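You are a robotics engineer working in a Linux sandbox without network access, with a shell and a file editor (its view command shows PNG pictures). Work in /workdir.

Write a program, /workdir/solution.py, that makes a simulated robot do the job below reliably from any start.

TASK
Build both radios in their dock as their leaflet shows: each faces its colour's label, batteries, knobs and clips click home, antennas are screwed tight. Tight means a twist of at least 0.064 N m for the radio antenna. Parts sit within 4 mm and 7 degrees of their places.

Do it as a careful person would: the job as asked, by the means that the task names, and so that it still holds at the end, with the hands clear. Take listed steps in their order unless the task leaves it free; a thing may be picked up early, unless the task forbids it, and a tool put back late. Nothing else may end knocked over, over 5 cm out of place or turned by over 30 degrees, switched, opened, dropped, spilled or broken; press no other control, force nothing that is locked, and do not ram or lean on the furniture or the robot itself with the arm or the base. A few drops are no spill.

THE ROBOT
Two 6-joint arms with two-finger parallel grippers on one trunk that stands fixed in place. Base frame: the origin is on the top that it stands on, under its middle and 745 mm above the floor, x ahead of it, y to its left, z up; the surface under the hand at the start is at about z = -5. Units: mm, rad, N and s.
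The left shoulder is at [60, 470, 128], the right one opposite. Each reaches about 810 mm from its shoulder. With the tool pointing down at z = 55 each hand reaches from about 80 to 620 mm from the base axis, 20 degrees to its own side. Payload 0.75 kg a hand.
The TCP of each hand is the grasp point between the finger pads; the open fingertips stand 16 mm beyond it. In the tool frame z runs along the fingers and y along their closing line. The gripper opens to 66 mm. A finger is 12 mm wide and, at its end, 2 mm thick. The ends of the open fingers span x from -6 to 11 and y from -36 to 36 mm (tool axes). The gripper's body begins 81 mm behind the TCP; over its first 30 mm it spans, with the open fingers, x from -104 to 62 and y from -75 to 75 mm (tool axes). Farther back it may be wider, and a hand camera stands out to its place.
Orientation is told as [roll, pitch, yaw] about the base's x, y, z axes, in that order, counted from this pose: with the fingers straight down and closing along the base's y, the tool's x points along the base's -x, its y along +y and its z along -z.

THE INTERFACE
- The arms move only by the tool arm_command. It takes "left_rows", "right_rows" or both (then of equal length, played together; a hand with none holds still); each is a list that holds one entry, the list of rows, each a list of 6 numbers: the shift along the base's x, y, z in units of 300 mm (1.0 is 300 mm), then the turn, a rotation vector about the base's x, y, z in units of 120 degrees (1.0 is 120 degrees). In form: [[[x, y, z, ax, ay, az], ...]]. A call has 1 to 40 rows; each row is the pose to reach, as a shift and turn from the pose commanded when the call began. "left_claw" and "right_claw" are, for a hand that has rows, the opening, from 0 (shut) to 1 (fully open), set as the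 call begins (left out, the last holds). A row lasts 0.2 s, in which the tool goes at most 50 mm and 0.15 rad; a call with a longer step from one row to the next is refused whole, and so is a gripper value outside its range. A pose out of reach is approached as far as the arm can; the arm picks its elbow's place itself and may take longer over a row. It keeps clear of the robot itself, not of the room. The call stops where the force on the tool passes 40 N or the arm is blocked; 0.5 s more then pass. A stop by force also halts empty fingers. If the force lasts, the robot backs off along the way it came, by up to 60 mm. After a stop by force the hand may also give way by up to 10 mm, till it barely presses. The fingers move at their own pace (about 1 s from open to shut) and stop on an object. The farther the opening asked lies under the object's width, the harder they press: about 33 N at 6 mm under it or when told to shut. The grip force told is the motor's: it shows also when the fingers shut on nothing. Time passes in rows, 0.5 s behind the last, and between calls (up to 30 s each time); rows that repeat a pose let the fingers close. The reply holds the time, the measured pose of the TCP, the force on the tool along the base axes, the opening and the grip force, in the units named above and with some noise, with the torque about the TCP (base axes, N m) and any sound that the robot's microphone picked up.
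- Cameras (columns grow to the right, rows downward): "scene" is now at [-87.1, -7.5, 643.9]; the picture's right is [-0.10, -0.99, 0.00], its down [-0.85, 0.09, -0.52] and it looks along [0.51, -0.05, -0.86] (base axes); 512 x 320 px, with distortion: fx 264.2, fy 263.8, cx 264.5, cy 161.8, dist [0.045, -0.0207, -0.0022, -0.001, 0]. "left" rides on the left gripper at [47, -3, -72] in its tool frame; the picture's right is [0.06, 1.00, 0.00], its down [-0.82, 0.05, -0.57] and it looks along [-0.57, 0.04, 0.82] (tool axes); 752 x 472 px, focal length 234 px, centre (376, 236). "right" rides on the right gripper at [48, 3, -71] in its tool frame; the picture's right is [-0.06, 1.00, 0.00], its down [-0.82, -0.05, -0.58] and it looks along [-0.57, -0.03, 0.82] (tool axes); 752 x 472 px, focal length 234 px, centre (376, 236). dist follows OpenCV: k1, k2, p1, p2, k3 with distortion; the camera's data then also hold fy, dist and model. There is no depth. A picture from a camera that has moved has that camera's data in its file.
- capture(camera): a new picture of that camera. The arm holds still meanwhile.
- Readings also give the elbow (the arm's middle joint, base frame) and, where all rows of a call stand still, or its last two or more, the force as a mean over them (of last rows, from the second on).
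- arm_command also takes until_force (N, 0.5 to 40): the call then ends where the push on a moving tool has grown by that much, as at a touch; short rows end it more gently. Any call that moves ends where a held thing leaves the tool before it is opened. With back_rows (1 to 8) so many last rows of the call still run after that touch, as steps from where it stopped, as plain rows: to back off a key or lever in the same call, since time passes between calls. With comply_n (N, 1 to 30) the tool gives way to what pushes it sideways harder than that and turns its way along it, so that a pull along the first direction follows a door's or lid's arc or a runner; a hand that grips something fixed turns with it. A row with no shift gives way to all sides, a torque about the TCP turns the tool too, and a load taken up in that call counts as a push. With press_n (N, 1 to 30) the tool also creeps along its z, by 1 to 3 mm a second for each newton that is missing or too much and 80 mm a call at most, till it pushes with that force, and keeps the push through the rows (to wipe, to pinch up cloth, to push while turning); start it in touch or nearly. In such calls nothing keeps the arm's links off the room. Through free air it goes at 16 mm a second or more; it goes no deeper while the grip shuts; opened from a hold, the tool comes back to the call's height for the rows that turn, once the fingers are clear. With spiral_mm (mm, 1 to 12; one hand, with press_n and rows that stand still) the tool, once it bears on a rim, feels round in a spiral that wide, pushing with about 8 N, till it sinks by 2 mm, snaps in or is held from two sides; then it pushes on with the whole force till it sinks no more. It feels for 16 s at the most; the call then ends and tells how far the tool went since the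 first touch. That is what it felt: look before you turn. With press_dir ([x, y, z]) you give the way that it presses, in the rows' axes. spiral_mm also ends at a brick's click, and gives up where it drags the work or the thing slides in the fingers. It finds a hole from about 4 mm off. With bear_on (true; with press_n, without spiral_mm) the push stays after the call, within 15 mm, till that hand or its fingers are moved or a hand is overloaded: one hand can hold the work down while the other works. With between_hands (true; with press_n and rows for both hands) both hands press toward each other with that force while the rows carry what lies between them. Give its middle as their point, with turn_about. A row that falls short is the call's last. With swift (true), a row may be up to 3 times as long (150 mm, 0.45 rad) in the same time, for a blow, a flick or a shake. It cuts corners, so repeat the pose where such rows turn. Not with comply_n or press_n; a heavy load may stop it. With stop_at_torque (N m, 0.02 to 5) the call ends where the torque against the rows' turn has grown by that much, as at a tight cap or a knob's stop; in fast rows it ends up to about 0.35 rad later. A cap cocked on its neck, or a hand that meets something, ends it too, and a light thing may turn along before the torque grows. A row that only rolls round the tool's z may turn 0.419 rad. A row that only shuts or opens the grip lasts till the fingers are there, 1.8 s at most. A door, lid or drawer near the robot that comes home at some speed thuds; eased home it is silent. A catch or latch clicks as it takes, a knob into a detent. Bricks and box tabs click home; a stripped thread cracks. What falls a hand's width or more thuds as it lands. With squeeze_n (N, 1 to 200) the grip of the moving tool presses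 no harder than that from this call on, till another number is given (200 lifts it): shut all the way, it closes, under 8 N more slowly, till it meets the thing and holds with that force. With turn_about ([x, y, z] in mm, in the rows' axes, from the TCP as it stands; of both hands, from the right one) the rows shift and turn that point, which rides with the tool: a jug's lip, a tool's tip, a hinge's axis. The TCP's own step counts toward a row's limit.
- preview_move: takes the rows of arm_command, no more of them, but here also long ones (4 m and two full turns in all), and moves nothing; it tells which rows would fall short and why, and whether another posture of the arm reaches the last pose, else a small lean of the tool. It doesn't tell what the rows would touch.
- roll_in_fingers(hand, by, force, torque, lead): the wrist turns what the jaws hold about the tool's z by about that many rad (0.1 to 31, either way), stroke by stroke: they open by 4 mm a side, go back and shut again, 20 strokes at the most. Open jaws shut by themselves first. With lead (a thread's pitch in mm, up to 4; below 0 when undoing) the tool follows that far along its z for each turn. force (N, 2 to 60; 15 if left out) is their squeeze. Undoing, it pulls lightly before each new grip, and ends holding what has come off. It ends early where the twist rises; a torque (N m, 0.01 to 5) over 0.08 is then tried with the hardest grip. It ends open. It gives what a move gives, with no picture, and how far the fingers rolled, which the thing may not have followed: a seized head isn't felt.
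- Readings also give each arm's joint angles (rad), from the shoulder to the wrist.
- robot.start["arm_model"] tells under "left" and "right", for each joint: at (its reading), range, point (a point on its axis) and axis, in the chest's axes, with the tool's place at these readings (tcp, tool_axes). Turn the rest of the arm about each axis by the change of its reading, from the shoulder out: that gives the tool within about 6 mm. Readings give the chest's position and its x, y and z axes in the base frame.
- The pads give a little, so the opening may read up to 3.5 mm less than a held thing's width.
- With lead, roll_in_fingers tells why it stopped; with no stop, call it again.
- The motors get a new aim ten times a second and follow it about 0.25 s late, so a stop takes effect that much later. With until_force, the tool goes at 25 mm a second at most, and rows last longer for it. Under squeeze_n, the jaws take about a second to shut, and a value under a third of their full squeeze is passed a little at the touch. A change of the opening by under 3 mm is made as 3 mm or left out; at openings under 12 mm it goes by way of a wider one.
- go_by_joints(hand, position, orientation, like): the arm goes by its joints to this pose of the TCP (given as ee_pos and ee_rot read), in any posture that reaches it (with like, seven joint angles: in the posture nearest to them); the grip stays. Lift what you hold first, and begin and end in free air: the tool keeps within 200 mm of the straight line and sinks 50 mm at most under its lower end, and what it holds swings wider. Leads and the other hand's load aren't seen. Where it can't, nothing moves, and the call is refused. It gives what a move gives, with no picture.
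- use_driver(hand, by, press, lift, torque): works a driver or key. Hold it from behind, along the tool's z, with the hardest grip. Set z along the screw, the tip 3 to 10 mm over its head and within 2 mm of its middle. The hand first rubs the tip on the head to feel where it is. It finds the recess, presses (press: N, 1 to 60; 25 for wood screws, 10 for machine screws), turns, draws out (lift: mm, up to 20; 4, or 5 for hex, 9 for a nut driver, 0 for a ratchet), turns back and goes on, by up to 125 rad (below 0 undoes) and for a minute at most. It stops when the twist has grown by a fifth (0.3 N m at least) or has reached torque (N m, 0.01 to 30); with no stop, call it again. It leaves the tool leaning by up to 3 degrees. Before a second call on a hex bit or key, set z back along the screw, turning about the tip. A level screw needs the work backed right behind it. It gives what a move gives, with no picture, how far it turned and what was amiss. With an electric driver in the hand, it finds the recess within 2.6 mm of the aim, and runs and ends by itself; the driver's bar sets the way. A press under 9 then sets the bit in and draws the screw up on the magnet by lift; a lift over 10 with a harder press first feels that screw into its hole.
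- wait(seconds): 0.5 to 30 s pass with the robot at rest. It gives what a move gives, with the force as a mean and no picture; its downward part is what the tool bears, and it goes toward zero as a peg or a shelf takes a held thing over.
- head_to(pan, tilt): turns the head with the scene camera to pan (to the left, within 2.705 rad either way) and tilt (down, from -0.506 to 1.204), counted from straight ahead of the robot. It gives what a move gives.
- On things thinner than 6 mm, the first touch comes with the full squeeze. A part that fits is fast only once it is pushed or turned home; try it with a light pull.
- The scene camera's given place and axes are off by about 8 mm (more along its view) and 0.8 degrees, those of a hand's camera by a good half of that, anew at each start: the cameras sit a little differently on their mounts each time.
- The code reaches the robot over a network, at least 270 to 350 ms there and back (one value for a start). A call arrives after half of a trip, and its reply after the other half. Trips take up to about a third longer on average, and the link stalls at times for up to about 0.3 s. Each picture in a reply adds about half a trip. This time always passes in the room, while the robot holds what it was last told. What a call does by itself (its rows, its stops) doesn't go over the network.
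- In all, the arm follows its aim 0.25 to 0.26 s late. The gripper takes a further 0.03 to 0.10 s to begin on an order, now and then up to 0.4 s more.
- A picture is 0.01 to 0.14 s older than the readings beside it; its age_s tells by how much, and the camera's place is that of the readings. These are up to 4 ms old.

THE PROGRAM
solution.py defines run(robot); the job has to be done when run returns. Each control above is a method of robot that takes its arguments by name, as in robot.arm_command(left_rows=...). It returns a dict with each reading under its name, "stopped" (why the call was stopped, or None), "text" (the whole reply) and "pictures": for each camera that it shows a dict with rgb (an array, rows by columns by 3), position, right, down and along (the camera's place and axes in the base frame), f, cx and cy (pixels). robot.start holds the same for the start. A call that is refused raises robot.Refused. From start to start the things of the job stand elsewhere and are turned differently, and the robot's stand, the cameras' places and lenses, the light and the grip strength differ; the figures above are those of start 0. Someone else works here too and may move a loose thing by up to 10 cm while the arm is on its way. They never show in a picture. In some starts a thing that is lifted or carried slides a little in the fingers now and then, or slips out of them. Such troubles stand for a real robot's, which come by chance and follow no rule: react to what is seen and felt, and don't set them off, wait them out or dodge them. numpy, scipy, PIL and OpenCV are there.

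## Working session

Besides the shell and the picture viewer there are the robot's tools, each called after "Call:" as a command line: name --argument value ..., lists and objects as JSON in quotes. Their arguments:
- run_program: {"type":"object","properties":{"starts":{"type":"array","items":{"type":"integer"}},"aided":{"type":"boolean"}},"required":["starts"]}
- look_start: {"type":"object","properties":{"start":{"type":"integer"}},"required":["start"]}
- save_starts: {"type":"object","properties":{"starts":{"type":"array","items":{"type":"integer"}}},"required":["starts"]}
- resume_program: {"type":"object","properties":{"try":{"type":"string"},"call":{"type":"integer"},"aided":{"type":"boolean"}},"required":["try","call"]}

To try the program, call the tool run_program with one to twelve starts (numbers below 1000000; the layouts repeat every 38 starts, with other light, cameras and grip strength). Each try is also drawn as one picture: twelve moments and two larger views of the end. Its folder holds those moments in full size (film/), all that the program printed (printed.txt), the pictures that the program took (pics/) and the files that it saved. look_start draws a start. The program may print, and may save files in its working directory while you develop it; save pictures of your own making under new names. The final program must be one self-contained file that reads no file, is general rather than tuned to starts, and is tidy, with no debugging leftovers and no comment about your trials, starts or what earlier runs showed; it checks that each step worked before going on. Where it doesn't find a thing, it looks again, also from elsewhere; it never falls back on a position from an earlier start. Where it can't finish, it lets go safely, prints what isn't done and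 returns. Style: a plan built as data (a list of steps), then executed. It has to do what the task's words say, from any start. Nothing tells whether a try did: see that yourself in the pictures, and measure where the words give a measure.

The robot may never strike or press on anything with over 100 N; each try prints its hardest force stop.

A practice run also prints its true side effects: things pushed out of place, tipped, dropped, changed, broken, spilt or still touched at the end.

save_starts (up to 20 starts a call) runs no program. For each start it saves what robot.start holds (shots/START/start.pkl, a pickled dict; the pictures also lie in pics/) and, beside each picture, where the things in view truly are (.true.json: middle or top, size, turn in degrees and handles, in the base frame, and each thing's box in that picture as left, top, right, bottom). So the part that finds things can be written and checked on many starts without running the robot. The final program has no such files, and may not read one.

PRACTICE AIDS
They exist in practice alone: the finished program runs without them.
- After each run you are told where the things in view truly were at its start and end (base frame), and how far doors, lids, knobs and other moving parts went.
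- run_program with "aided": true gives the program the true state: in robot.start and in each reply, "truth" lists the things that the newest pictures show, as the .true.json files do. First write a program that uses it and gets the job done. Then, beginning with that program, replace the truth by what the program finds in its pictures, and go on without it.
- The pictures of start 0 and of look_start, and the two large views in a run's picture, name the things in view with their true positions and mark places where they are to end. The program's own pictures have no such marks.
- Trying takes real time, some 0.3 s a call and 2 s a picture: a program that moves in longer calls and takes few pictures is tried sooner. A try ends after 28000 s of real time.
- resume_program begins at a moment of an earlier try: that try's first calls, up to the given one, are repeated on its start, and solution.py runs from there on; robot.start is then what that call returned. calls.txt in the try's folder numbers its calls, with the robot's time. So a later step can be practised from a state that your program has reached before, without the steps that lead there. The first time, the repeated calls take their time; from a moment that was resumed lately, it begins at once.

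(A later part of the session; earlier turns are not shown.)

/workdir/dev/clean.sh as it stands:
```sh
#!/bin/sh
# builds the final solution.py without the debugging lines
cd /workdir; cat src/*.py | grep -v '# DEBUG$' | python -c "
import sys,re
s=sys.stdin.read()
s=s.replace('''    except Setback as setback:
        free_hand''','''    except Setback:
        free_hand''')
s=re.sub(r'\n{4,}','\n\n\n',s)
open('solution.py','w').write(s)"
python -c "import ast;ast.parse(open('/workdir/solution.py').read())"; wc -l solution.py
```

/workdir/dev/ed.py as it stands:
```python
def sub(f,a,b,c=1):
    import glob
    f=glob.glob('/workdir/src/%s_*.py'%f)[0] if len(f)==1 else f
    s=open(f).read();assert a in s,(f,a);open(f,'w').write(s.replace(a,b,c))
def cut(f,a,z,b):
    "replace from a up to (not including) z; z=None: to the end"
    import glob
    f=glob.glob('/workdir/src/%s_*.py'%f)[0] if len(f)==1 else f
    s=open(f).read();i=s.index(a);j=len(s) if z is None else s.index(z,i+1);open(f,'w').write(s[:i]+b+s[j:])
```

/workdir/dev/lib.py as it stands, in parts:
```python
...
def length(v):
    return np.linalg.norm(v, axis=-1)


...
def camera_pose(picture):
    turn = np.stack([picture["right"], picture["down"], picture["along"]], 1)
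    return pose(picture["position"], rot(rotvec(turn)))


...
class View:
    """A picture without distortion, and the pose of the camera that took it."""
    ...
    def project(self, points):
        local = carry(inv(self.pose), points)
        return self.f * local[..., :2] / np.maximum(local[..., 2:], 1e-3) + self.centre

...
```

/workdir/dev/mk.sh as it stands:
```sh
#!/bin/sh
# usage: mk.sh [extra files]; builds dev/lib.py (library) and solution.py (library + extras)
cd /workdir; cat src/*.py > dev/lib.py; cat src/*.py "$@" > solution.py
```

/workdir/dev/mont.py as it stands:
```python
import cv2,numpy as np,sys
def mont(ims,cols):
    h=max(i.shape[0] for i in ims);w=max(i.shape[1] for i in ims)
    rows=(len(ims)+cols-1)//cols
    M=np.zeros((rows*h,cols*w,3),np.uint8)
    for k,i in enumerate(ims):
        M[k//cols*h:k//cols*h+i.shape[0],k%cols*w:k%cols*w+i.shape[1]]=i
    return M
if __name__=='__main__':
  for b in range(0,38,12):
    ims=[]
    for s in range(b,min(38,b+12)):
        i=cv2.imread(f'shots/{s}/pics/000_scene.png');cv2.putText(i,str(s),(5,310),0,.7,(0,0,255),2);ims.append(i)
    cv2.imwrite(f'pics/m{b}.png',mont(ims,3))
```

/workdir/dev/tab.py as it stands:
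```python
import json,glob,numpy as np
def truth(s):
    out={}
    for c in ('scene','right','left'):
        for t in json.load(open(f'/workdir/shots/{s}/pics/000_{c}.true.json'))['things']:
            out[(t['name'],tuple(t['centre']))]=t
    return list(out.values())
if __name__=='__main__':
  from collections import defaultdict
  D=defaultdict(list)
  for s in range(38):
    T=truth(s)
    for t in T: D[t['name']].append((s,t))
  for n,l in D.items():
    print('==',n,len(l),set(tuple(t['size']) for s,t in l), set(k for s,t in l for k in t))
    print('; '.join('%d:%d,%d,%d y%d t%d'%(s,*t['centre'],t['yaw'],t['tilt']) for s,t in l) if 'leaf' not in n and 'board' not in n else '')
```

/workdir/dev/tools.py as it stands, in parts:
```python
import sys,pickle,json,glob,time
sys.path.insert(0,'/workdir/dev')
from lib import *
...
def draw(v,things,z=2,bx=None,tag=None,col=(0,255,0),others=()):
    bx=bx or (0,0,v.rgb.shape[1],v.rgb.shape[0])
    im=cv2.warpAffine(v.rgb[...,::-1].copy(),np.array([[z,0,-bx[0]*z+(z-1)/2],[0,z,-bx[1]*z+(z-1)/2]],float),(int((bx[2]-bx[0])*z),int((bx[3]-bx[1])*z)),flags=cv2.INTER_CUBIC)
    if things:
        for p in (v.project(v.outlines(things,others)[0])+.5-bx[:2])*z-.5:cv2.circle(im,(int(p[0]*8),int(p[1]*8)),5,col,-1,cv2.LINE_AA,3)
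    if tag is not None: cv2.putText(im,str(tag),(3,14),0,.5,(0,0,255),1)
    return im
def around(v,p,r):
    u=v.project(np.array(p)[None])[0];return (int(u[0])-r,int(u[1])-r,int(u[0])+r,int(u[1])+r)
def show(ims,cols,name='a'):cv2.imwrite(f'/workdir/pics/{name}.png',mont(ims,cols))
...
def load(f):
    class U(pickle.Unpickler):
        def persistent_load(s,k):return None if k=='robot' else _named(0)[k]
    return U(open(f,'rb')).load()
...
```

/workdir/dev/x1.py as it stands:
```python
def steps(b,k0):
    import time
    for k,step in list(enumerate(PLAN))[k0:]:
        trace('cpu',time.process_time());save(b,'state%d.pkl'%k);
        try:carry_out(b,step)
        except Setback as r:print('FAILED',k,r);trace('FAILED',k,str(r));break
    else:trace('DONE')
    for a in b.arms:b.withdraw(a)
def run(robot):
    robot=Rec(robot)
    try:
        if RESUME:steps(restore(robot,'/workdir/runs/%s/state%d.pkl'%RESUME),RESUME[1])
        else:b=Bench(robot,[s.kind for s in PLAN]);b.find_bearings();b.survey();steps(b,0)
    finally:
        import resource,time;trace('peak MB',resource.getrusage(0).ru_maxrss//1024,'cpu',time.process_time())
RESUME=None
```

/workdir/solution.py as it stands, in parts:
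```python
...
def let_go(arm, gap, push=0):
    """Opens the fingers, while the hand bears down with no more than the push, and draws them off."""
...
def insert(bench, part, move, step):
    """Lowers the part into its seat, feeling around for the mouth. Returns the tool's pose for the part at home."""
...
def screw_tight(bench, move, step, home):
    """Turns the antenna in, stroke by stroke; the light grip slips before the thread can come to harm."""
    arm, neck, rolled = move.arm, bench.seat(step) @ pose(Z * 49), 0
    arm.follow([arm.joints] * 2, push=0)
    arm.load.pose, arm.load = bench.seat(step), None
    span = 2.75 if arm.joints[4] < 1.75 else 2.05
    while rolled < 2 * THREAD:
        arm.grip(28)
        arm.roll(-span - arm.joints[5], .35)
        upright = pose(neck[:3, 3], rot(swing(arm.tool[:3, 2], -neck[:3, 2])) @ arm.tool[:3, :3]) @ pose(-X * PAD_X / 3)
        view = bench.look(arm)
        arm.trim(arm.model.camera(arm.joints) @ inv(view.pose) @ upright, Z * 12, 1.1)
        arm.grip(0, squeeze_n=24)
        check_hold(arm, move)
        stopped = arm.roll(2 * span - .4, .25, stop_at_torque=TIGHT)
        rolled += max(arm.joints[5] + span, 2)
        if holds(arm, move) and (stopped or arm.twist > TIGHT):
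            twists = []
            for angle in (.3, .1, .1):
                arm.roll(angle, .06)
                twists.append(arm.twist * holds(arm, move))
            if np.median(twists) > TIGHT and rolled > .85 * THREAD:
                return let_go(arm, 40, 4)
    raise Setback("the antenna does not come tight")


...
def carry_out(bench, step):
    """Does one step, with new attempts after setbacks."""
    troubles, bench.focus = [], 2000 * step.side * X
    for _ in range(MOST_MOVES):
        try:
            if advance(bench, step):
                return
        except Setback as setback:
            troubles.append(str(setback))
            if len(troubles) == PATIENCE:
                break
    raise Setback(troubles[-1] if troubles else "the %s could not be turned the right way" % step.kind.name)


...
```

View /workdir/runs/041_start1169/film.png

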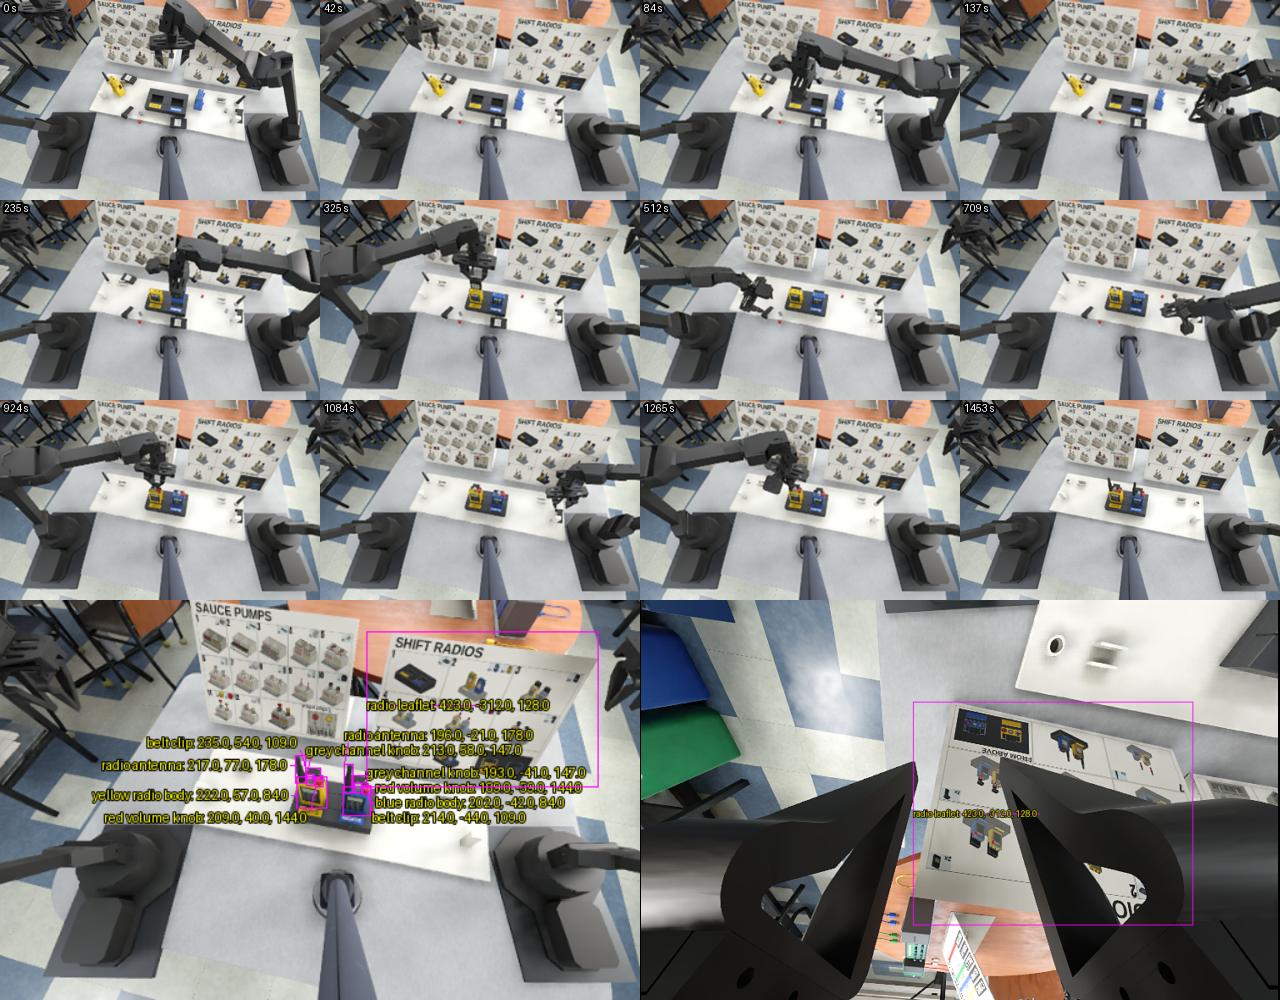

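```bash
cd /workdir; ls runs/041_start1169/pics | tail -4; cat > dev/t_last.py <<'E'
import sys,glob,cv2
from mont import mont
ims=[]
for r in sorted(glob.glob('/workdir/runs/%s_*'%sys.argv[1])):
    f=sorted(glob.glob(r+'/pics/*.png')+glob.glob(r+'/pics/*.jpg'),key=lambda f:int(f.split('/')[-1].split('_')[0]))[-1]
    im=cv2.resize(cv2.imread(f)[60:472,170:582],(320,320));cv2.putText(im,r.split('start')[1],(4,18),0,.6,(0,0,255),2);ims.append(im)
cv2.imwrite('/workdir/pics/a.png',mont(ims,4))
E
cd dev; python t_last.py 041
```

```text
685_right.json
685_right.png
694_right.json
694_right.png
```

View /workdir/pics/a.png

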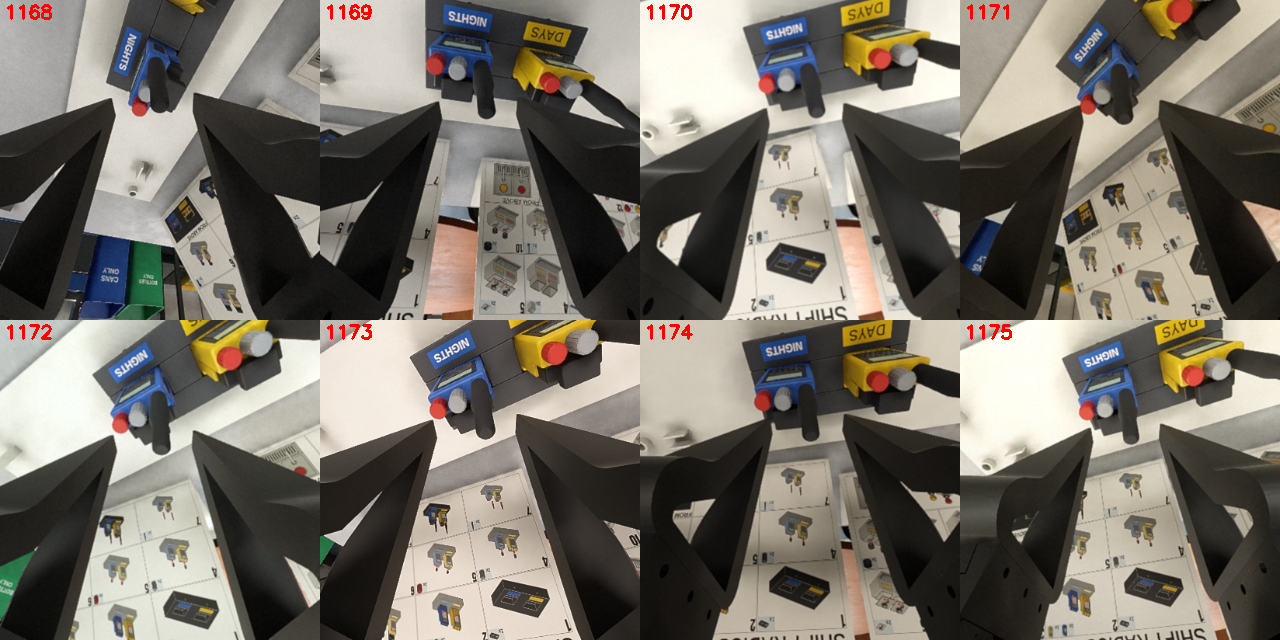

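```bash
cd /workdir && cat > /tmp/e.py <<'E'
import sys;sys.path.insert(0,'/workdir/dev')
from ed import *
sub('j','''            troubles.append(str(setback))
''','''            troubles.append(str(setback))
            print("Setback: %s." % setback)
''')
sub('i','''                return let_go(arm, 40, 4)''','''                print("An antenna is tight at %.3f N m." % np.median(twists))
                return let_go(arm, 40, 4)''')
E
python /tmp/e.py; sh dev/clean.sh; awk 'length>120' solution.py | wc -l; python dev/un.py; cp solution.py dev/final_042.py.txt; md5sum solution.py; diff dev/final_041.py.txt solution.py
```

```text
2055 solution.py
0
unused {'_'}
undefined set()
set_down {'bench'}
screw_tight {'home'}
c42919433208c282763334ab6e7ee99c  solution.py
1940a1941
>                 print("An antenna is tight at %.3f N m." % np.median(twists))
2029a2031
>             print("Setback: %s." % setback)
```

Call:
run_program --starts '[2316,2317,2318,2319,2320,2321,2322,2323]'

```text
start 2316: the program ran to its end; ended at 5125 s after 1658 calls; force stops 0; side effects: none; picture: runs/042_start2316/film.png
truly, at the start (base frame, mm): yellow radio body middle [213.0, 212.0, 66.0], turned -37.0 degrees; blue radio body middle [109.0, -173.0, 66.0], turned -125.0 degrees; battery pack middle [252.0, 292.0, 15.0], turned -147.0 degrees; grey channel knob middle [174.0, 123.0, 14.0], turned 26.0 degrees; red volume knob middle [352.0, 72.0, 16.0], turned 132.0 degrees; belt clip middle [289.0, 194.0, 11.0], turned -8.0 degrees; radio antenna middle [373.0, 337.0, 50.0], turned -101.0 degrees; battery pack middle [273.0, -210.0, 15.0], turned -119.0 degrees; grey channel knob middle [95.0, -321.0, 14.0], turned 12.0 degrees; red volume knob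 middle [346.0, -58.0, 16.0], turned -102.0 degrees; belt clip middle [148.0, -357.0, 11.0], turned -106.0 degrees; radio antenna middle [247.0, -341.0, 50.0], turned -101.0 degrees; twin radio dock middle [241.0, 11.0, 28.0], turned -101.0 degrees; white parts board middle [251.0, 9.0, 33.0], turned -101.0 degrees; radio leaflet middle [484.0, -300.0, 130.0], turned -101.0 degrees; sauce pump leaflet middle [590.0, 174.0, 130.0], turned -101.0 degrees
truly, at the end (base frame, mm): yellow radio body middle [249.0, 60.0, 86.0], turned -101.0 degrees; blue radio body middle [231.0, -38.0, 86.0], turned -101.0 degrees; battery pack middle [260.0, 58.0, 92.0], turned -100.0 degrees; grey channel knob middle [240.0, 61.0, 148.0], turned 175.0 degrees; red volume knob middle [237.0, 43.0, 146.0], turned 11.0 degrees; belt clip middle [262.0, 58.0, 111.0], turned -100.0 degrees; radio antenna middle [373.0, 337.0, 50.0], turned -101.0 degrees; battery pack middle [241.0, -40.0, 92.0], turned -100.0 degrees; grey channel knob middle [222.0, -37.0, 148.0], turned 76.0 degrees; red volume knob middle [219.0, -56.0, 146.0], turned 16.0 degrees; belt clip middle [156.0, -378.0, 11.0], turned 165.0 degrees; radio antenna middle [247.0, -341.0, 50.0], turned -101.0 degrees; radio leaflet middle [484.0, -300.0, 130.0], turned -101.0 degrees
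Setback: the battery is not where it was.
Setback: the clip has turned in the fingers.
Setback: no clip was found.
Setback: no clip was found.
Setback: no clip was found.
Setback: no clip was found.
Setback: no clip was found.
Setback: no clip was found.
Setback: no clip was found.
Setback: no clip was found.
Setback: no clip was found.
Stopped: no clip was found. Not done: clip (blue radio), antenna (yellow radio), antenna (blue radio).

start 2317: the program ran to its end; ended at 1365 s after 605 calls; force stops 0; side effects: none; picture: runs/042_start2317/film.png
truly, at the start (base frame, mm): yellow radio body middle [110.0, 69.0, 65.0], turned -133.0 degrees; blue radio body middle [83.0, -57.0, 65.0], turned -86.0 degrees; battery pack middle [173.0, 260.0, 14.0], turned -158.0 degrees; grey channel knob middle [220.0, 253.0, 14.0], turned 95.0 degrees; red volume knob middle [368.0, 201.0, 15.0], turned -78.0 degrees; belt clip middle [318.0, 230.0, 20.0], turned 74.0 degrees; radio antenna middle [349.0, 328.0, 49.0], turned -103.0 degrees; battery pack middle [174.0, -196.0, 14.0], turned -4.0 degrees; grey channel knob middle [353.0, 43.0, 9.0], turned -18.0 degrees; red volume knob middle [167.0, -243.0, 15.0], turned 128.0 degrees; belt clip middle [233.0, -354.0, 10.0], turned 162.0 degrees; radio antenna middle [191.0, -344.0, 49.0], turned -103.0 degrees; radio leaflet middle [422.0, -269.0, 129.0], turned -101.0 degrees; sauce pump leaflet middle [558.0, 155.0, 129.0], turned -103.0 degrees
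truly, at the end (base frame, mm): yellow radio body middle [212.0, 57.0, 85.0], turned -104.0 degrees; blue radio body middle [190.0, -41.0, 85.0], turned -105.0 degrees; battery pack middle [222.0, 54.0, 91.0], turned -103.0 degrees; grey channel knob middle [203.0, 58.0, 148.0], turned -102.0 degrees; red volume knob middle [199.0, 40.0, 145.0], turned 178.0 degrees; belt clip middle [225.0, 54.0, 110.0], turned -103.0 degrees; radio antenna middle [208.0, 78.0, 179.0], turned 92.0 degrees; battery pack middle [200.0, -44.0, 91.0], turned -105.0 degrees; grey channel knob middle [181.0, -39.0, 148.0], turned 148.0 degrees; red volume knob middle [176.0, -57.0, 145.0], turned 5.0 degrees; belt clip middle [203.0, -44.0, 110.0], turned -106.0 degrees; radio antenna middle [186.0, -20.0, 179.0], turned -15.0 degrees; radio leaflet middle [422.0, -269.0, 129.0], turned -101.0 degrees
An antenna is tight at 0.153 N m.
An antenna is tight at 0.197 N m.
Both radios are built.

start 2318: the program ran to its end; ended at 1485 s after 689 calls; force stops 0; side effects: none; picture: runs/042_start2318/film.png
truly, at the start (base frame, mm): yellow radio body middle [509.0, 18.0, 25.0], turned -131.0 degrees; blue radio body middle [236.0, -388.0, 16.0], turned 40.0 degrees; battery pack middle [382.0, 341.0, 10.0], turned -39.0 degrees; grey channel knob middle [355.0, 296.0, 9.0], turned -119.0 degrees; red volume knob middle [395.0, 406.0, 10.0], turned -73.0 degrees; belt clip middle [443.0, 135.0, -1.0], turned 90.0 degrees; radio antenna middle [431.0, 381.0, 44.0], turned -97.0 degrees; battery pack middle [303.0, -319.0, 10.0], turned 174.0 degrees; grey channel knob middle [144.0, 16.0, -1.0], turned 150.0 degrees; red volume knob middle [409.0, -229.0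, 10.0], turned -160.0 degrees; belt clip middle [269.0, -213.0, 5.0], turned 86.0 degrees; radio antenna middle [347.0, -304.0, 44.0], turned -97.0 degrees; twin radio dock middle [320.0, 47.0, 23.0], turned -97.0 degrees; white parts board middle [330.0, 46.0, 28.0], turned -97.0 degrees; sauce pump leaflet middle [659.0, 232.0, 124.0], turned -97.0 degrees; radio leaflet middle [593.0, -239.0, 124.0], turned -96.0 degrees
truly, at the end (base frame, mm): yellow radio body middle [326.0, 97.0, 81.0], turned -99.0 degrees; blue radio body middle [314.0, -2.0, 81.0], turned -99.0 degrees; battery pack middle [337.0, 95.0, 87.0], turned -99.0 degrees; grey channel knob middle [317.0, 98.0, 143.0], turned 111.0 degrees; red volume knob middle [314.0, 79.0, 140.0], turned -134.0 degrees; belt clip middle [339.0, 95.0, 105.0], turned -99.0 degrees; radio antenna middle [320.0, 117.0, 174.0], turned -24.0 degrees; battery pack middle [324.0, -4.0, 87.0], turned -99.0 degrees; grey channel knob middle [305.0, -2.0, 143.0], turned -38.0 degrees; red volume knob middle [302.0, -20.0, 140.0], turned -27.0 degrees; belt clip middle [327.0, -4.0, 105.0], turned -99.0 degrees; radio antenna middle [308.0, 18.0, 174.0], turned -175.0 degrees
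An antenna is tight at 0.110 N m.
An antenna is tight at 0.110 N m.
Both radios are built.

start 2319: the program ran to its end; ended at 5032 s after 1682 calls; force stops 0; side effects: none; picture: runs/042_start2319/film.png
truly, at the start (base frame, mm): yellow radio body middle [455.0, 127.0, 12.0], turned 10.0 degrees; blue radio body middle [289.0, -199.0, 61.0], turned 93.0 degrees; battery pack middle [178.0, 62.0, 10.0], turned 43.0 degrees; grey channel knob middle [414.0, 394.0, 9.0], turned 7.0 degrees; red volume knob middle [361.0, -55.0, 10.0], turned -117.0 degrees; belt clip middle [262.0, 424.0, 1.0], turned 74.0 degrees; radio antenna middle [365.0, 371.0, 44.0], turned -92.0 degrees; battery pack middle [169.0, -231.0, 10.0], turned 60.0 degrees; grey channel knob middle [440.0, -191.0, -1.0], turned -179.0 degrees; red volume knob middle [384.0, -284.0, 10.0], turned 28.0 degrees; belt clip middle [168.0, -361.0, -1.0], turned 88.0 degrees; radio antenna middle [336.0, -318.0, 44.0], turned -92.0 degrees; twin radio dock middle [281.0, 30.0, 23.0], turned -92.0 degrees; white parts board middle [291.0, 29.0, 28.0], turned -92.0 degrees; sauce pump leaflet middle [608.0, 241.0, 124.0], turned -92.0 degrees; radio leaflet middle [548.0, -243.0, 124.0], turned -85.0 degrees
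truly, at the end (base frame, mm): yellow radio body middle [282.0, 80.0, 81.0], turned -92.0 degrees; blue radio body middle [279.0, -21.0, 81.0], turned -93.0 degrees; battery pack middle [293.0, 80.0, 87.0], turned -92.0 degrees; grey channel knob middle [273.0, 80.0, 143.0], turned -90.0 degrees; red volume knob middle [272.0, 61.0, 140.0], turned -119.0 degrees; belt clip middle [295.0, 80.0, 105.0], turned -92.0 degrees; radio antenna middle [365.0, 372.0, 44.0], turned -92.0 degrees; battery pack middle [289.0, -21.0, 87.0], turned -93.0 degrees; grey channel knob middle [270.0, -21.0, 143.0], turned 128.0 degrees; red volume knob middle [269.0, -40.0, 140.0], turned -71.0 degrees; belt clip middle [257.0, -294.0, 74.0], turned 87.0 degrees; radio antenna middle [335.0, -318.0, 44.0], turned -92.0 degrees; radio leaflet middle [548.0, -243.0, 124.0], turned -85.0 degrees
Setback: the clip is not where it was.
Setback: no clip was found.
Setback: no clip was found.
Setback: no clip was found.
Setback: no clip was found.
Setback: no clip was found.
Setback: no clip was found.
Setback: no clip was found.
Setback: no clip was found.
Setback: no clip was found.
Stopped: no clip was found. Not done: clip (blue radio), antenna (yellow radio), antenna (blue radio).

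start 2320: the program ran to its end; ended at 1400 s after 614 calls; force stops 0; side effects: none; picture: runs/042_start2320/film.png
truly, at the start (base frame, mm): yellow radio body middle [289.0, 203.0, 69.0], turned -27.0 degrees; blue radio body middle [155.0, -353.0, 69.0], turned 8.0 degrees; battery pack middle [215.0, 166.0, 18.0], turned 59.0 degrees; grey channel knob middle [345.0, 349.0, 17.0], turned 141.0 degrees; red volume knob middle [191.0, 296.0, 8.0], turned 44.0 degrees; belt clip middle [315.0, 276.0, 13.0], turned 90.0 degrees; radio antenna middle [382.0, 318.0, 52.0], turned -95.0 degrees; battery pack middle [240.0, -175.0, 18.0], turned -31.0 degrees; grey channel knob middle [196.0, -29.0, 17.0], turned -127.0 degrees; red volume knob middle [373.0, -319.0, 18.0], turned -33.0 degrees; belt clip middle [404.0, -183.0, 11.0], turned 159.0 degrees; radio antenna middle [322.0, -370.0, 52.0], turned -95.0 degrees; radio leaflet middle [558.0, -287.0, 132.0], turned -93.0 degrees; sauce pump leaflet middle [614.0, 177.0, 132.0], turned -95.0 degrees; twin radio dock middle [282.0, -20.0, 31.0], turned -95.0 degrees; white parts board middle [292.0, -21.0, 36.0], turned -95.0 degrees
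truly, at the end (base frame, mm): yellow radio body middle [286.0, 30.0, 89.0], turned -97.0 degrees; blue radio body middle [277.0, -70.0, 89.0], turned -97.0 degrees; battery pack middle [296.0, 28.0, 95.0], turned -96.0 degrees; grey channel knob middle [277.0, 30.0, 151.0], turned 173.0 degrees; red volume knob middle [275.0, 11.0, 148.0], turned 132.0 degrees; belt clip middle [299.0, 28.0, 113.0], turned -97.0 degrees; radio antenna middle [280.0, 50.0, 182.0], turned -50.0 degrees; battery pack middle [288.0, -71.0, 95.0], turned -97.0 degrees; grey channel knob middle [268.0, -70.0, 151.0], turned 142.0 degrees; red volume knob middle [266.0, -88.0, 148.0], turned -170.0 degrees; belt clip middle [290.0, -71.0, 113.0], turned -97.0 degrees; radio antenna middle [271.0, -50.0, 182.0], turned 114.0 degrees; radio leaflet middle [558.0, -287.0, 132.0], turned -93.0 degrees
Setback: the grey knob lies the other way round.
An antenna is tight at 0.130 N m.
An antenna is tight at 0.134 N m.
Both radios are built.

start 2321: the program ran to its end; ended at 1538 s after 678 calls; force stops 0; side effects: none; picture: runs/042_start2321/film.png
truly, at the start (base frame, mm): yellow radio body middle [398.0, 21.0, 62.0], turned -173.0 degrees; blue radio body middle [203.0, -301.0, 62.0], turned -109.0 degrees; battery pack middle [424.0, 170.0, 9.0], turned 8.0 degrees; grey channel knob middle [232.0, 468.0, 0.0], turned 50.0 degrees; red volume knob middle [213.0, 19.0, 12.0], turned -58.0 degrees; belt clip middle [312.0, 450.0, 1.0], turned 146.0 degrees; radio antenna middle [350.0, 419.0, 46.0], turned -88.0 degrees; battery pack middle [278.0, -315.0, 10.0], turned -163.0 degrees; grey channel knob middle [315.0, -253.0, 10.0], turned -163.0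 degrees; red volume knob middle [284.0, -187.0, 12.0], turned -77.0 degrees; belt clip middle [356.0, -161.0, 17.0], turned -155.0 degrees; radio antenna middle [369.0, -271.0, 46.0], turned -88.0 degrees; twin radio dock middle [290.0, 72.0, 24.0], turned -88.0 degrees; white parts board middle [300.0, 73.0, 29.0], turned -88.0 degrees; radio leaflet middle [583.0, -147.0, 126.0], turned -85.0 degrees; sauce pump leaflet middle [597.0, 306.0, 126.0], turned -88.0 degrees
truly, at the end (base frame, mm): yellow radio body middle [288.0, 123.0, 82.0], turned -90.0 degrees; blue radio body middle [291.0, 22.0, 82.0], turned -90.0 degrees; battery pack middle [298.0, 123.0, 88.0], turned -90.0 degrees; grey channel knob middle [279.0, 122.0, 144.0], turned -109.0 degrees; red volume knob middle [279.0, 103.0, 142.0], turned 28.0 degrees; belt clip middle [301.0, 123.0, 107.0], turned -90.0 degrees; radio antenna middle [279.0, 142.0, 176.0], turned -106.0 degrees; battery pack middle [301.0, 22.0, 88.0], turned 91.0 degrees; grey channel knob middle [282.0, 21.0, 144.0], turned -142.0 degrees; red volume knob middle [282.0, 3.0, 142.0], turned 115.0 degrees; belt clip middle [304.0, 22.0, 107.0], turned -90.0 degrees; radio antenna middle [282.0, 41.0, 176.0], turned -76.0 degrees; sauce pump leaflet middle [597.0, 306.0, 126.0], turned -88.0 degrees
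Setback: the right arm was stopped in row 16 (right hand): the held thing left the tool; the commanded pose is now the measured one.
Setback: the right arm was stopped in row 5 (right hand): the held thing left the tool; the commanded pose is now the measured one.
An antenna is tight at 0.116 N m.
An antenna is tight at 0.150 N m.
Both radios are built.

start 2322: the program ran to its end; ended at 1317 s after 607 calls; force stops 0; side effects: none; picture: runs/042_start2322/film.png
truly, at the start (base frame, mm): yellow radio body middle [248.0, 362.0, 68.0], turned -161.0 degrees; blue radio body middle [158.0, -188.0, 68.0], turned 90.0 degrees; battery pack middle [259.0, 235.0, 17.0], turned 98.0 degrees; grey channel knob middle [331.0, 248.0, 16.0], turned 162.0 degrees; red volume knob middle [430.0, 290.0, 18.0], turned -135.0 degrees; belt clip middle [212.0, 297.0, 7.0], turned -86.0 degrees; radio antenna middle [388.0, 328.0, 52.0], turned -96.0 degrees; battery pack middle [162.0, -353.0, 17.0], turned -139.0 degrees; grey channel knob middle [151.0, -40.0, 6.0], turned -176.0 degrees; red volume knob middle [233.0, -132.0, 18.0], turned -122.0 degrees; belt clip middle [345.0, -221.0, 13.0], turned 112.0 degrees; radio antenna middle [320.0, -359.0, 52.0], turned -96.0 degrees; radio leaflet middle [534.0, -320.0, 132.0], turned -104.0 degrees; sauce pump leaflet middle [619.0, 184.0, 132.0], turned -96.0 degrees
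truly, at the end (base frame, mm): yellow radio body middle [289.0, 42.0, 88.0], turned -98.0 degrees; blue radio body middle [279.0, -58.0, 88.0], turned -98.0 degrees; battery pack middle [300.0, 40.0, 94.0], turned -98.0 degrees; grey channel knob middle [280.0, 42.0, 150.0], turned 113.0 degrees; red volume knob middle [278.0, 24.0, 148.0], turned -135.0 degrees; belt clip middle [302.0, 40.0, 113.0], turned -97.0 degrees; radio antenna middle [283.0, 62.0, 182.0], turned -37.0 degrees; battery pack middle [290.0, -60.0, 94.0], turned -98.0 degrees; grey channel knob middle [270.0, -58.0, 150.0], turned 144.0 degrees; red volume knob middle [268.0, -76.0, 148.0], turned -124.0 degrees; belt clip middle [292.0, -60.0, 113.0], turned -98.0 degrees; radio antenna middle [273.0, -38.0, 182.0], turned -23.0 degrees; radio leaflet middle [534.0, -320.0, 132.0], turned -104.0 degrees
Setback: the grey knob is not where it was.
An antenna is tight at 0.114 N m.
An antenna is tight at 0.183 N m.
Both radios are built.

start 2323: the program ran to its end; ended at 1603 s after 707 calls; force stops 0; side effects: none; picture: runs/042_start2323/film.png
truly, at the start (base frame, mm): yellow radio body middle [437.0, 197.0, 60.0], turned -18.0 degrees; blue radio body middle [361.0, -205.0, 60.0], turned 43.0 degrees; battery pack middle [400.0, -39.0, 9.0], turned -42.0 degrees; grey channel knob middle [431.0, 271.0, 8.0], turned 45.0 degrees; red volume knob middle [190.0, 152.0, -2.0], turned -94.0 degrees; belt clip middle [416.0, 80.0, 5.0], turned 33.0 degrees; radio antenna middle [404.0, 329.0, 44.0], turned -97.0 degrees; battery pack middle [347.0, -315.0, 40.0], turned 40.0 degrees; grey channel knob middle [156.0, -344.0, 8.0], turned -26.0 degrees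; red volume knob middle [385.0, 9.0, 10.0], turned -61.0 degrees; belt clip middle [270.0, -362.0, 5.0], turned 111.0 degrees; radio antenna middle [321.0, -356.0, 44.0], turned -97.0 degrees; twin radio dock middle [293.0, -5.0, 22.0], turned -97.0 degrees; white parts board middle [303.0, -6.0, 27.0], turned -97.0 degrees; sauce pump leaflet middle [632.0, 180.0, 124.0], turned -97.0 degrees; radio leaflet middle [549.0, -313.0, 124.0], turned -93.0 degrees
truly, at the end (base frame, mm): yellow radio body middle [299.0, 45.0, 80.0], turned -99.0 degrees; blue radio body middle [287.0, -55.0, 80.0], turned -99.0 degrees; battery pack middle [297.0, -56.0, 86.0], turned 81.0 degrees; grey channel knob middle [290.0, 45.0, 142.0], turned -120.0 degrees; red volume knob middle [287.0, 27.0, 140.0], turned -53.0 degrees; belt clip middle [312.0, 43.0, 105.0], turned -99.0 degrees; radio antenna middle [293.0, 65.0, 174.0], turned 126.0 degrees; battery pack middle [310.0, 43.0, 86.0], turned -99.0 degrees; grey channel knob middle [278.0, -54.0, 142.0], turned -65.0 degrees; red volume knob middle [275.0, -72.0, 140.0], turned -110.0 degrees; belt clip middle [300.0, -57.0, 105.0], turned -100.0 degrees; radio antenna middle [281.0, -34.0, 174.0], turned 156.0 degrees; radio leaflet middle [549.0, -313.0, 124.0], turned -93.0 degrees
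Setback: the right arm was stopped in row 14 (right hand): the held thing left the tool; the commanded pose is now the measured one.
An antenna is tight at 0.128 N m.
An antenna is tight at 0.117 N m.
Both radios are built.
```

```bash
cd /workdir; cat > dev/t_un.py <<'E'
"crops of a base-frame spot from an unaided run's pictures"
from tools import *
def crops(run,spot,first=0,last=10**6,n=5,r=70,z=1.8):
    V=[]
    for f in glob.glob(f'/workdir/runs/{run}/pics/*_*t.json'):
        k=int(f.split('/')[-1].split('_')[0]);p=json.load(open(f))
        if first<=k<=last:
            p['rgb']=np.zeros((472,752,3),np.uint8);v=View(p,camera_pose(p));u=v.project(np.array(spot,float))
            if 90<u[0]<660 and 30<u[1]<200:V.append((length(v.eye-spot),k,v,f))
    ims=[]
    for d,k,v,f in sorted(V,key=lambda x:x[0])[:n]:
        v.rgb=cv2.imread(f[:-4]+'png')[...,::-1];ims.append(draw(v,[],z,around(v,spot,r),'#%d %d'%(k,d)))
    return ims
if __name__=='__main__':
    show(crops('042_start2316',(156,-378,11),700)+crops('042_start2319',(257,-294,74),700),5)
E
cd dev; python t_un.py
```

```text
(no output)
```

View /workdir/pics/a.png

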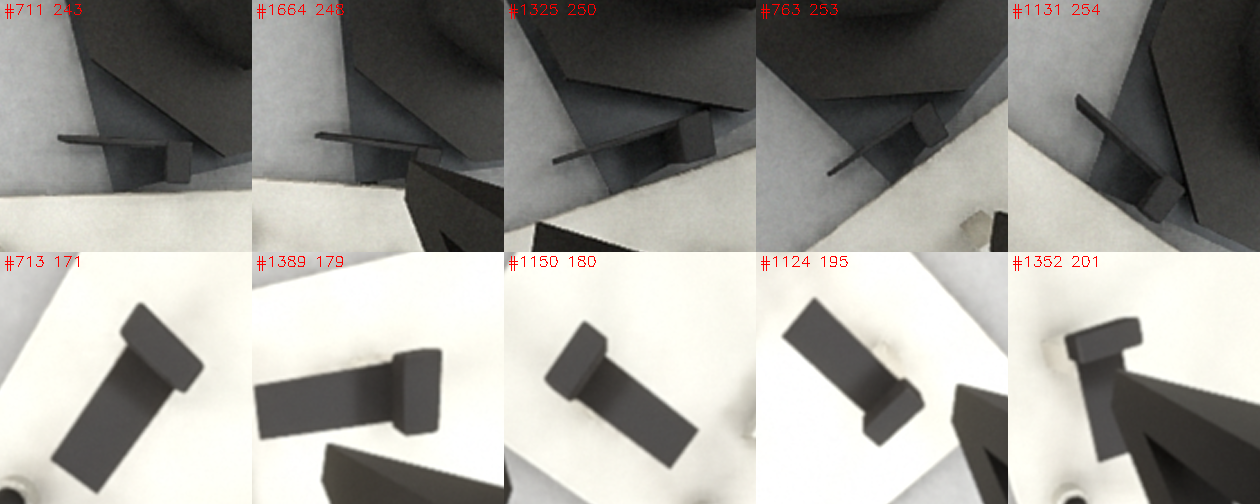

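```bash
cd /workdir && cat > dev/t_un2.py <<'E'
from tools import *
def seq(run,a,z):
    F=sorted((int(f.split('/')[-1].split('_')[0]),f) for f in glob.glob(f'/workdir/runs/{run}/pics/*_*t.json'))
    return [(k,f) for k,f in F if a<=k<=z]
if len(sys.argv)==4:print(' '.join('%d%s%s'%(k,f.split('_')[-1][0],np.array(json.load(open(f))['position']).astype(int).tolist()) for k,f in seq(sys.argv[1],int(sys.argv[2]),int(sys.argv[3]))).replace(', ',','))
else:
    ims=[]
    for a in sys.argv[1:]:
        if '_' in a:run=a;continue
        im=cv2.imread(seq(run,int(a),int(a))[0][1][:-4]+'png')[70:370,226:526].copy();cv2.putText(im,a,(4,18),0,.6,(0,0,255),2);ims.append(im)
    show(ims,4)
E
cd dev; python t_un2.py 042_start2316 470 600; python t_un2.py 042_start2319 500 640
```

```text
472l[222,67,265] 475r[79,-310,165] 477r[124,-282,172] 479r[295,-325,162] 482r[98,-288,148] 495r[154,-213,152] 498r[120,-316,155] 505r[140,-298,158] 507r[250,-353,159] 510r[11,-350,179] 513l[204,305,262] 515l[13,209,249] 517l[458,478,247] 519l[424,72,266] 521l[245,377,265] 523l[473,233,253] 525l[45,182,268] 527l[524,224,263] 531r[16,-311,260] 533r[208,-434,247] 535r[365,0,256] 538r[378,-335,277] 540r[121,-157,262] 542r[174,-593,232] 544r[16,-84,270] 546r[390,-157,264] 550l[120,313,258] 552l[276,484,261] 554l[489,141,258] 557l[512,331,256] 559l[-23,297,260] 561l[369,36,283] 563l[104,160,280] 565l[420,418,265] 567l[258,212,269] 569l[265,530,268] 573r[32,-257,259] 575r[236,-102,251] 578r[415,-149,255] 580r[370,-425,256] 582r[477,-105,255] 584r[-81,-326,258] 586r[98,-49,266] 588r[297,-469,264] 590r[-8,-316,263] 592r[174,-128,258] 596l[406,200,256] 598l[25,183,269] 600l[480,471,245]
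503l[251,82,256] 507r[264,-354,150] 509r[56,-322,150] 511r[117,-262,141] 513r[217,-377,133] 524r[135,-273,111] 532r[189,-283,199] 535r[178,-216,215] 537r[322,-263,232] 539r[133,-348,221] 541r[282,-326,223] 544r[313,-398,246] 547l[345,323,250] 550l[431,121,246] 553l[289,610,221] 555l[134,289,260] 557l[367,74,268] 559l[592,239,243] 561l[0,281,244] 563l[162,147,254] 566r[249,-302,251] 568r[220,-134,259] 570r[474,-90,258] 572r[430,-454,254] 574r[-21,-189,274] 577r[285,-459,241] 579r[124,-46,263] 581r[447,-329,259] 584l[246,227,254] 586l[429,463,237] 588l[116,257,253] 590l[400,535,250] 592l[426,116,253] 594l[218,471,259] 596l[399,107,260] 598l[367,355,256] 601l[105,384,275] 603l[157,86,249] 606r[285,-292,246] 608r[226,-89,266] 610r[398,-470,241] 612r[87,-262,248] 614r[240,-52,236] 616r[96,-243,270] 618r[244,-498,227] 620r[417,-89,254] 623r[151,-152,257] 626r[302,-553,246] 629l[192,409,247] 631l[393,102,251] 633l[209,113,234] 635l[64,321,267] 637l[380,500,248] 639l[-19,158,243]
```

```bash
cd /workdir/dev; python t_un2.py 042_start2316 482 495 498 505 507 510 042_start2319 507 511 513 524 532 535
```

```text
(no output)
```

View /workdir/pics/a.png

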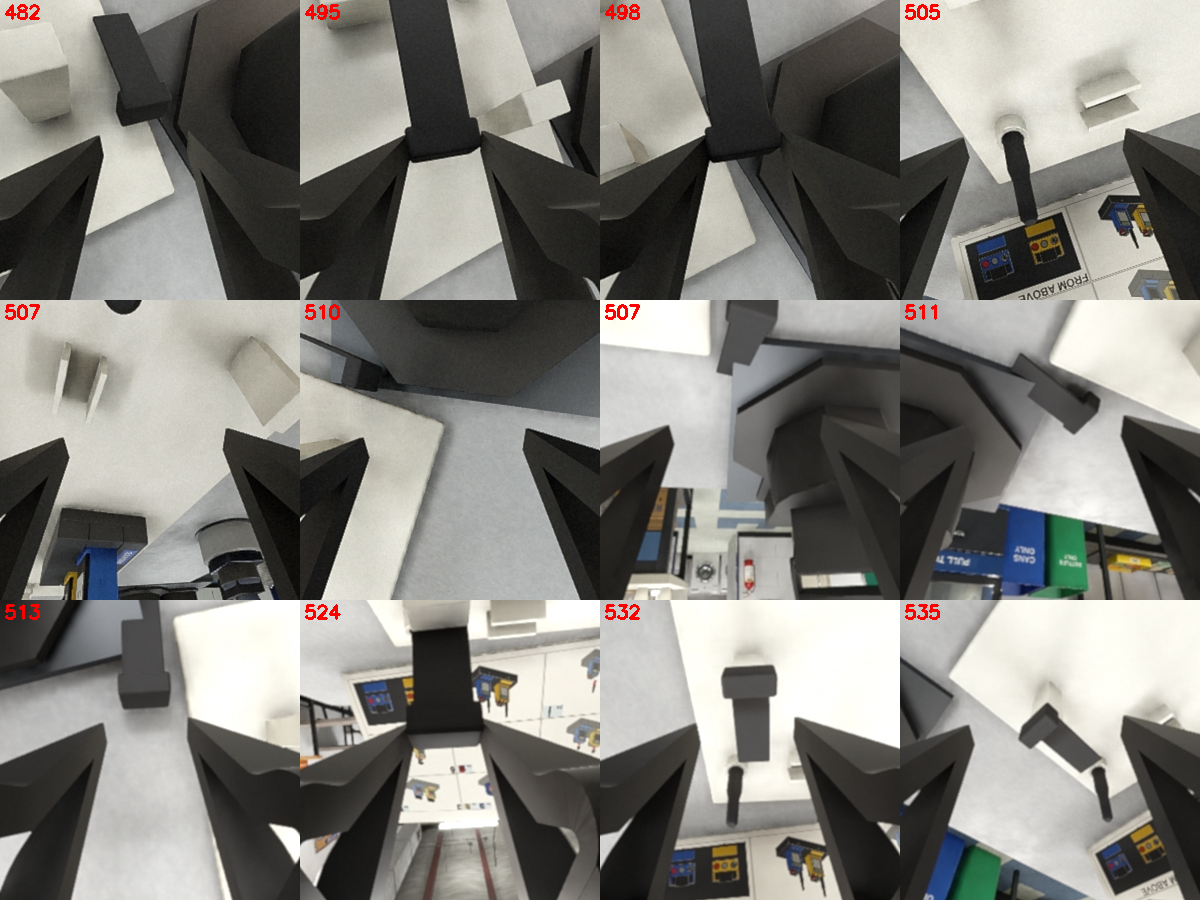

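```bash
cd /workdir
grep -h -A6 "^== clip.*(-*325 -[23][0-9] 7)" runs/03[3-9]_*/trace.txt runs/040_*/trace.txt | grep -E "moved|parked" | cut -c1-130 | head -40; grep -B6 -A8 "^! the clip has turned" runs/040_start64/trace.txt | cut -c1-150; echo "PATIENCE = 3" > dev/x_short.py; sh dev/mk.sh dev/x_short.py dev/x_aid.py dev/x1.py
```

```text
  #531 clip 0.99 moved (-0.7 0 -0.3 0.1 -0.1 -0.2) true (-324.6 -15.4 45.5) err (0.3 0.1 1.4) tilt 1/1
  parked (0.2 0.8 1.1 0.1 -0.1 -0.4) (3.3 -0.5 13.7)
  #575 clip 0.95 moved (0.1 -0.1 -0.1 0.1 -0.5 0.5) true (321.8 -42 40.5) err (0.2 0.2 0.7) tilt 1/1
  parked (0.6 -0.3 0 -0.1 -0.1 -0.3) (-1.8 -0.3 11.2)
  #392 clip 0.95 moved (0.3 0 -0.3 -0.2 0.1 -0.1) true (326 -17 40.5) err (-0.1 -0.5 1.8) tilt 1/1
  parked (-0.5 0.9 1.2 0.3 -0.2 0) (-1.8 0.3 21.1)
  #376 clip 0.94 moved (-0.1 0 -0.4 0.1 0 -0.2) true (-321.2 -37.5 48.5) err (0.1 -1.7 0.7) tilt 2/2
  parked (-0.7 -0.2 0.2 -0.1 0.1 0.2) (-1.4 0.5 11.2)
  #421 clip 1.00 moved (0 0 -0.3 -0.2 0.4 0.5) true (325.1 -18.2 40.5) err (0.4 -1.3 0.4) tilt 0/0
  parked (-0.2 0 0.6 -0.1 0.1 0.2) (0 -0.1 11)
  #562 clip 1.00 moved (-0.5 -0.1 -0.2 -0.1 1.9 -0.2) true (-324.8 -19.8 42.5) err (0.1 -1.5 0.8) tilt 1/2
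  parked (0 -0.1 0.8 0.1 -0.1 -0.4) (-1.6 0.2 11.2)
  #603 clip 0.94 moved (0 -0.2 1.1 0.8 -0.6 -0.7) true (324.8 -37.1 43.5) err (-0.1 -1.2 0.4) tilt 1/1
  parked (-1.3 0.5 1 -0.1 0.1 -0.1) (-7.4 -0.4 12.3)
  #458 clip 0.96 moved (0 0 0.2 -0.1 -0.3 0) true (-322.4 -17.2 40.5) err (-0.7 -0.4 1.9) tilt 1/1
  parked (-0.7 1.1 0.9 -0.2 0.1 -0.3) (1.3 3.8 19.8)
  #511 clip 0.96 moved (0.3 -0.1 -0.8 0 0.6 -0.1) true (325.5 -18.5 41.5) err (-0.6 -0.9 1.1) tilt 1/1
  parked (0.6 -0.4 1.1 0.4 0 0.1) (0.6 -0.1 14.4)
  #433 clip 1.00 moved (0.6 -0.1 -0.3 0.2 0.3 -0.4) true (-325.9 -19 40.5) err (-0.6 -1.5 1.7) tilt 1/0
  parked (0.3 0.5 1.4 0.3 0 0.1) (-1.5 -1 14.3)
  #435 clip 1.00 moved (-0.3 0 -0.3 -0.1 0.9 0.1) true (-324.2 -20.3 37.5) err (-0.7 -1.1 0.5) tilt 0/1
  parked (-0.2 -1.3 0.4 -0.3 0.2 -0.6) (2.1 -1.3 17.5)
  #556 clip 1.00 moved (-1.2 -0.1 2 -0.1 0.3 0) true (322.1 -41.1 40.5) err (0.3 0 1.3) tilt 2/1
  parked (-0.1 -0.4 1.1 -0.2 0.1 0.2) (-0.7 -3.9 22.1)
  #469 clip 1.00 moved (1.4 -0.1 -0.7 0 1.7 -0.2) true (-324.4 -22.8 41.5) err (0.3 1.1 2.8) tilt 2/1
  parked (-0.4 1.3 2.8 0.3 -0.1 0.2) (-1 -0.2 21.8)
  #524 clip 0.92 moved (0.2 0.1 0.4 0.2 -2.6 0) true (323.3 -35.8 45.5) err (-0.2 -0.9 0.2) tilt 2/3
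  parked (-0.3 0.1 0.9 -0.3 0.1 -0.6) (-3.4 -0.3 8.2)
  #375 clip 1.00 moved (0.2 0 1.7 -0.1 -0.9 -0.2) true (-323.4 -19.5 40.5) err (-0.7 0.5 1.5) tilt 1/1
  parked (0 0.9 1.9 0.4 0 -0.2) (1.7 -0.3 16.8)
  #437 clip 1.00 moved (0.6 0.1 -1.3 0.1 0.9 0.1) true (323.8 -17.9 44.5) err (0.2 -0.5 2.3) tilt 1/0
  parked (-0.2 0.3 1.3 0.1 -0.2 0) (-0.2 -0.7 18.1)
  #466 clip 0.95 moved (0.9 -0.1 -0.6 -0.3 0.3 0.4) true (-323.5 -18.1 51.5) err (0.1 0.1 1.3) tilt 0/1
  parked (0.9 -0.3 1.8 0.4 -0.1 -0.1) (-2.6 1.4 15.6)
  #504 clip 0.99 moved (0.3 0 0.1 0 0.8 0.3) true (322.8 -40.4 42.5) err (0 0.1 0.2) tilt 2/2
  parked (0.7 0.2 0.8 0.1 -0.2 -0.5) (-3.4 -2.5 13)
  #449 clip 1.00 moved (0.1 0 0.4 -0.6 -0.3 0.1) true (-322.5 -17.8 42.5) err (0.2 -0.6 1.7) tilt 2/1
  parked (-0.5 1.1 1.3 0.5 0.1 0) (-2.6 0.9 27.1)
  #614 clip 1.00 moved (0.2 0 0.2 0.1 0.7 -0.1) true (323.3 -41.5 39.5) err (0.5 0.4 1.6) tilt 3/1
  parked (-0.5 1 1.3 0.5 0.1 0) (-0.7 0.8 18.1)
saved state8.pkl at call 538
== clip -1 left 17.5 (-248.5 7.8 -7.1) (0.7 0.7 0.3) lean [27, 27] (26.5, 36, 0) SKEW
  #541 clip 0.96 true (-319.7 7.4 -7.1) err (-0.5 0.3 0.8) tilt 72/72
  confirm 0.84 89.7 
  gripped 22.3 (0.7 0 -1.1 0.1 0.2 0)
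  #548 clip 0.17 moved (-0.5 0 -0.5 0 -0.2 0) true (-247.4 7.7 39.3) err (-1.1 -1.4 -0.3) tilt 72/71
! the clip has turned in the fingers
  #551 clip 0.13 moved (-1 0 -2.3 0 1.7 0) true (-315.7 5.3 38.4) err (2 0.4 2.1) tilt 74/75
!! the clip has turned in the fingers
  found clip (-340 21.6 9.4) 0.53/0.54 tilt 75 err 6.5
  found clip (-343.3 21.3 4.5) 0.82/0.97 tilt 72 err 1.2
== clip -1 left 5.64 (-191.6 21.2 -7.4) (-0.2 -0.9 0.3) lean [2, 2] (24, 36, 4.0) 
  #575 clip 1.00 true (-323.1 -4.3 -7.2) err (-0.4 -0.1 1.2) tilt 72/72
  confirm 0.91 84.94 
  gripped 22.9 (0.2 0 -0.6 -0.1 -0.5 0)
```

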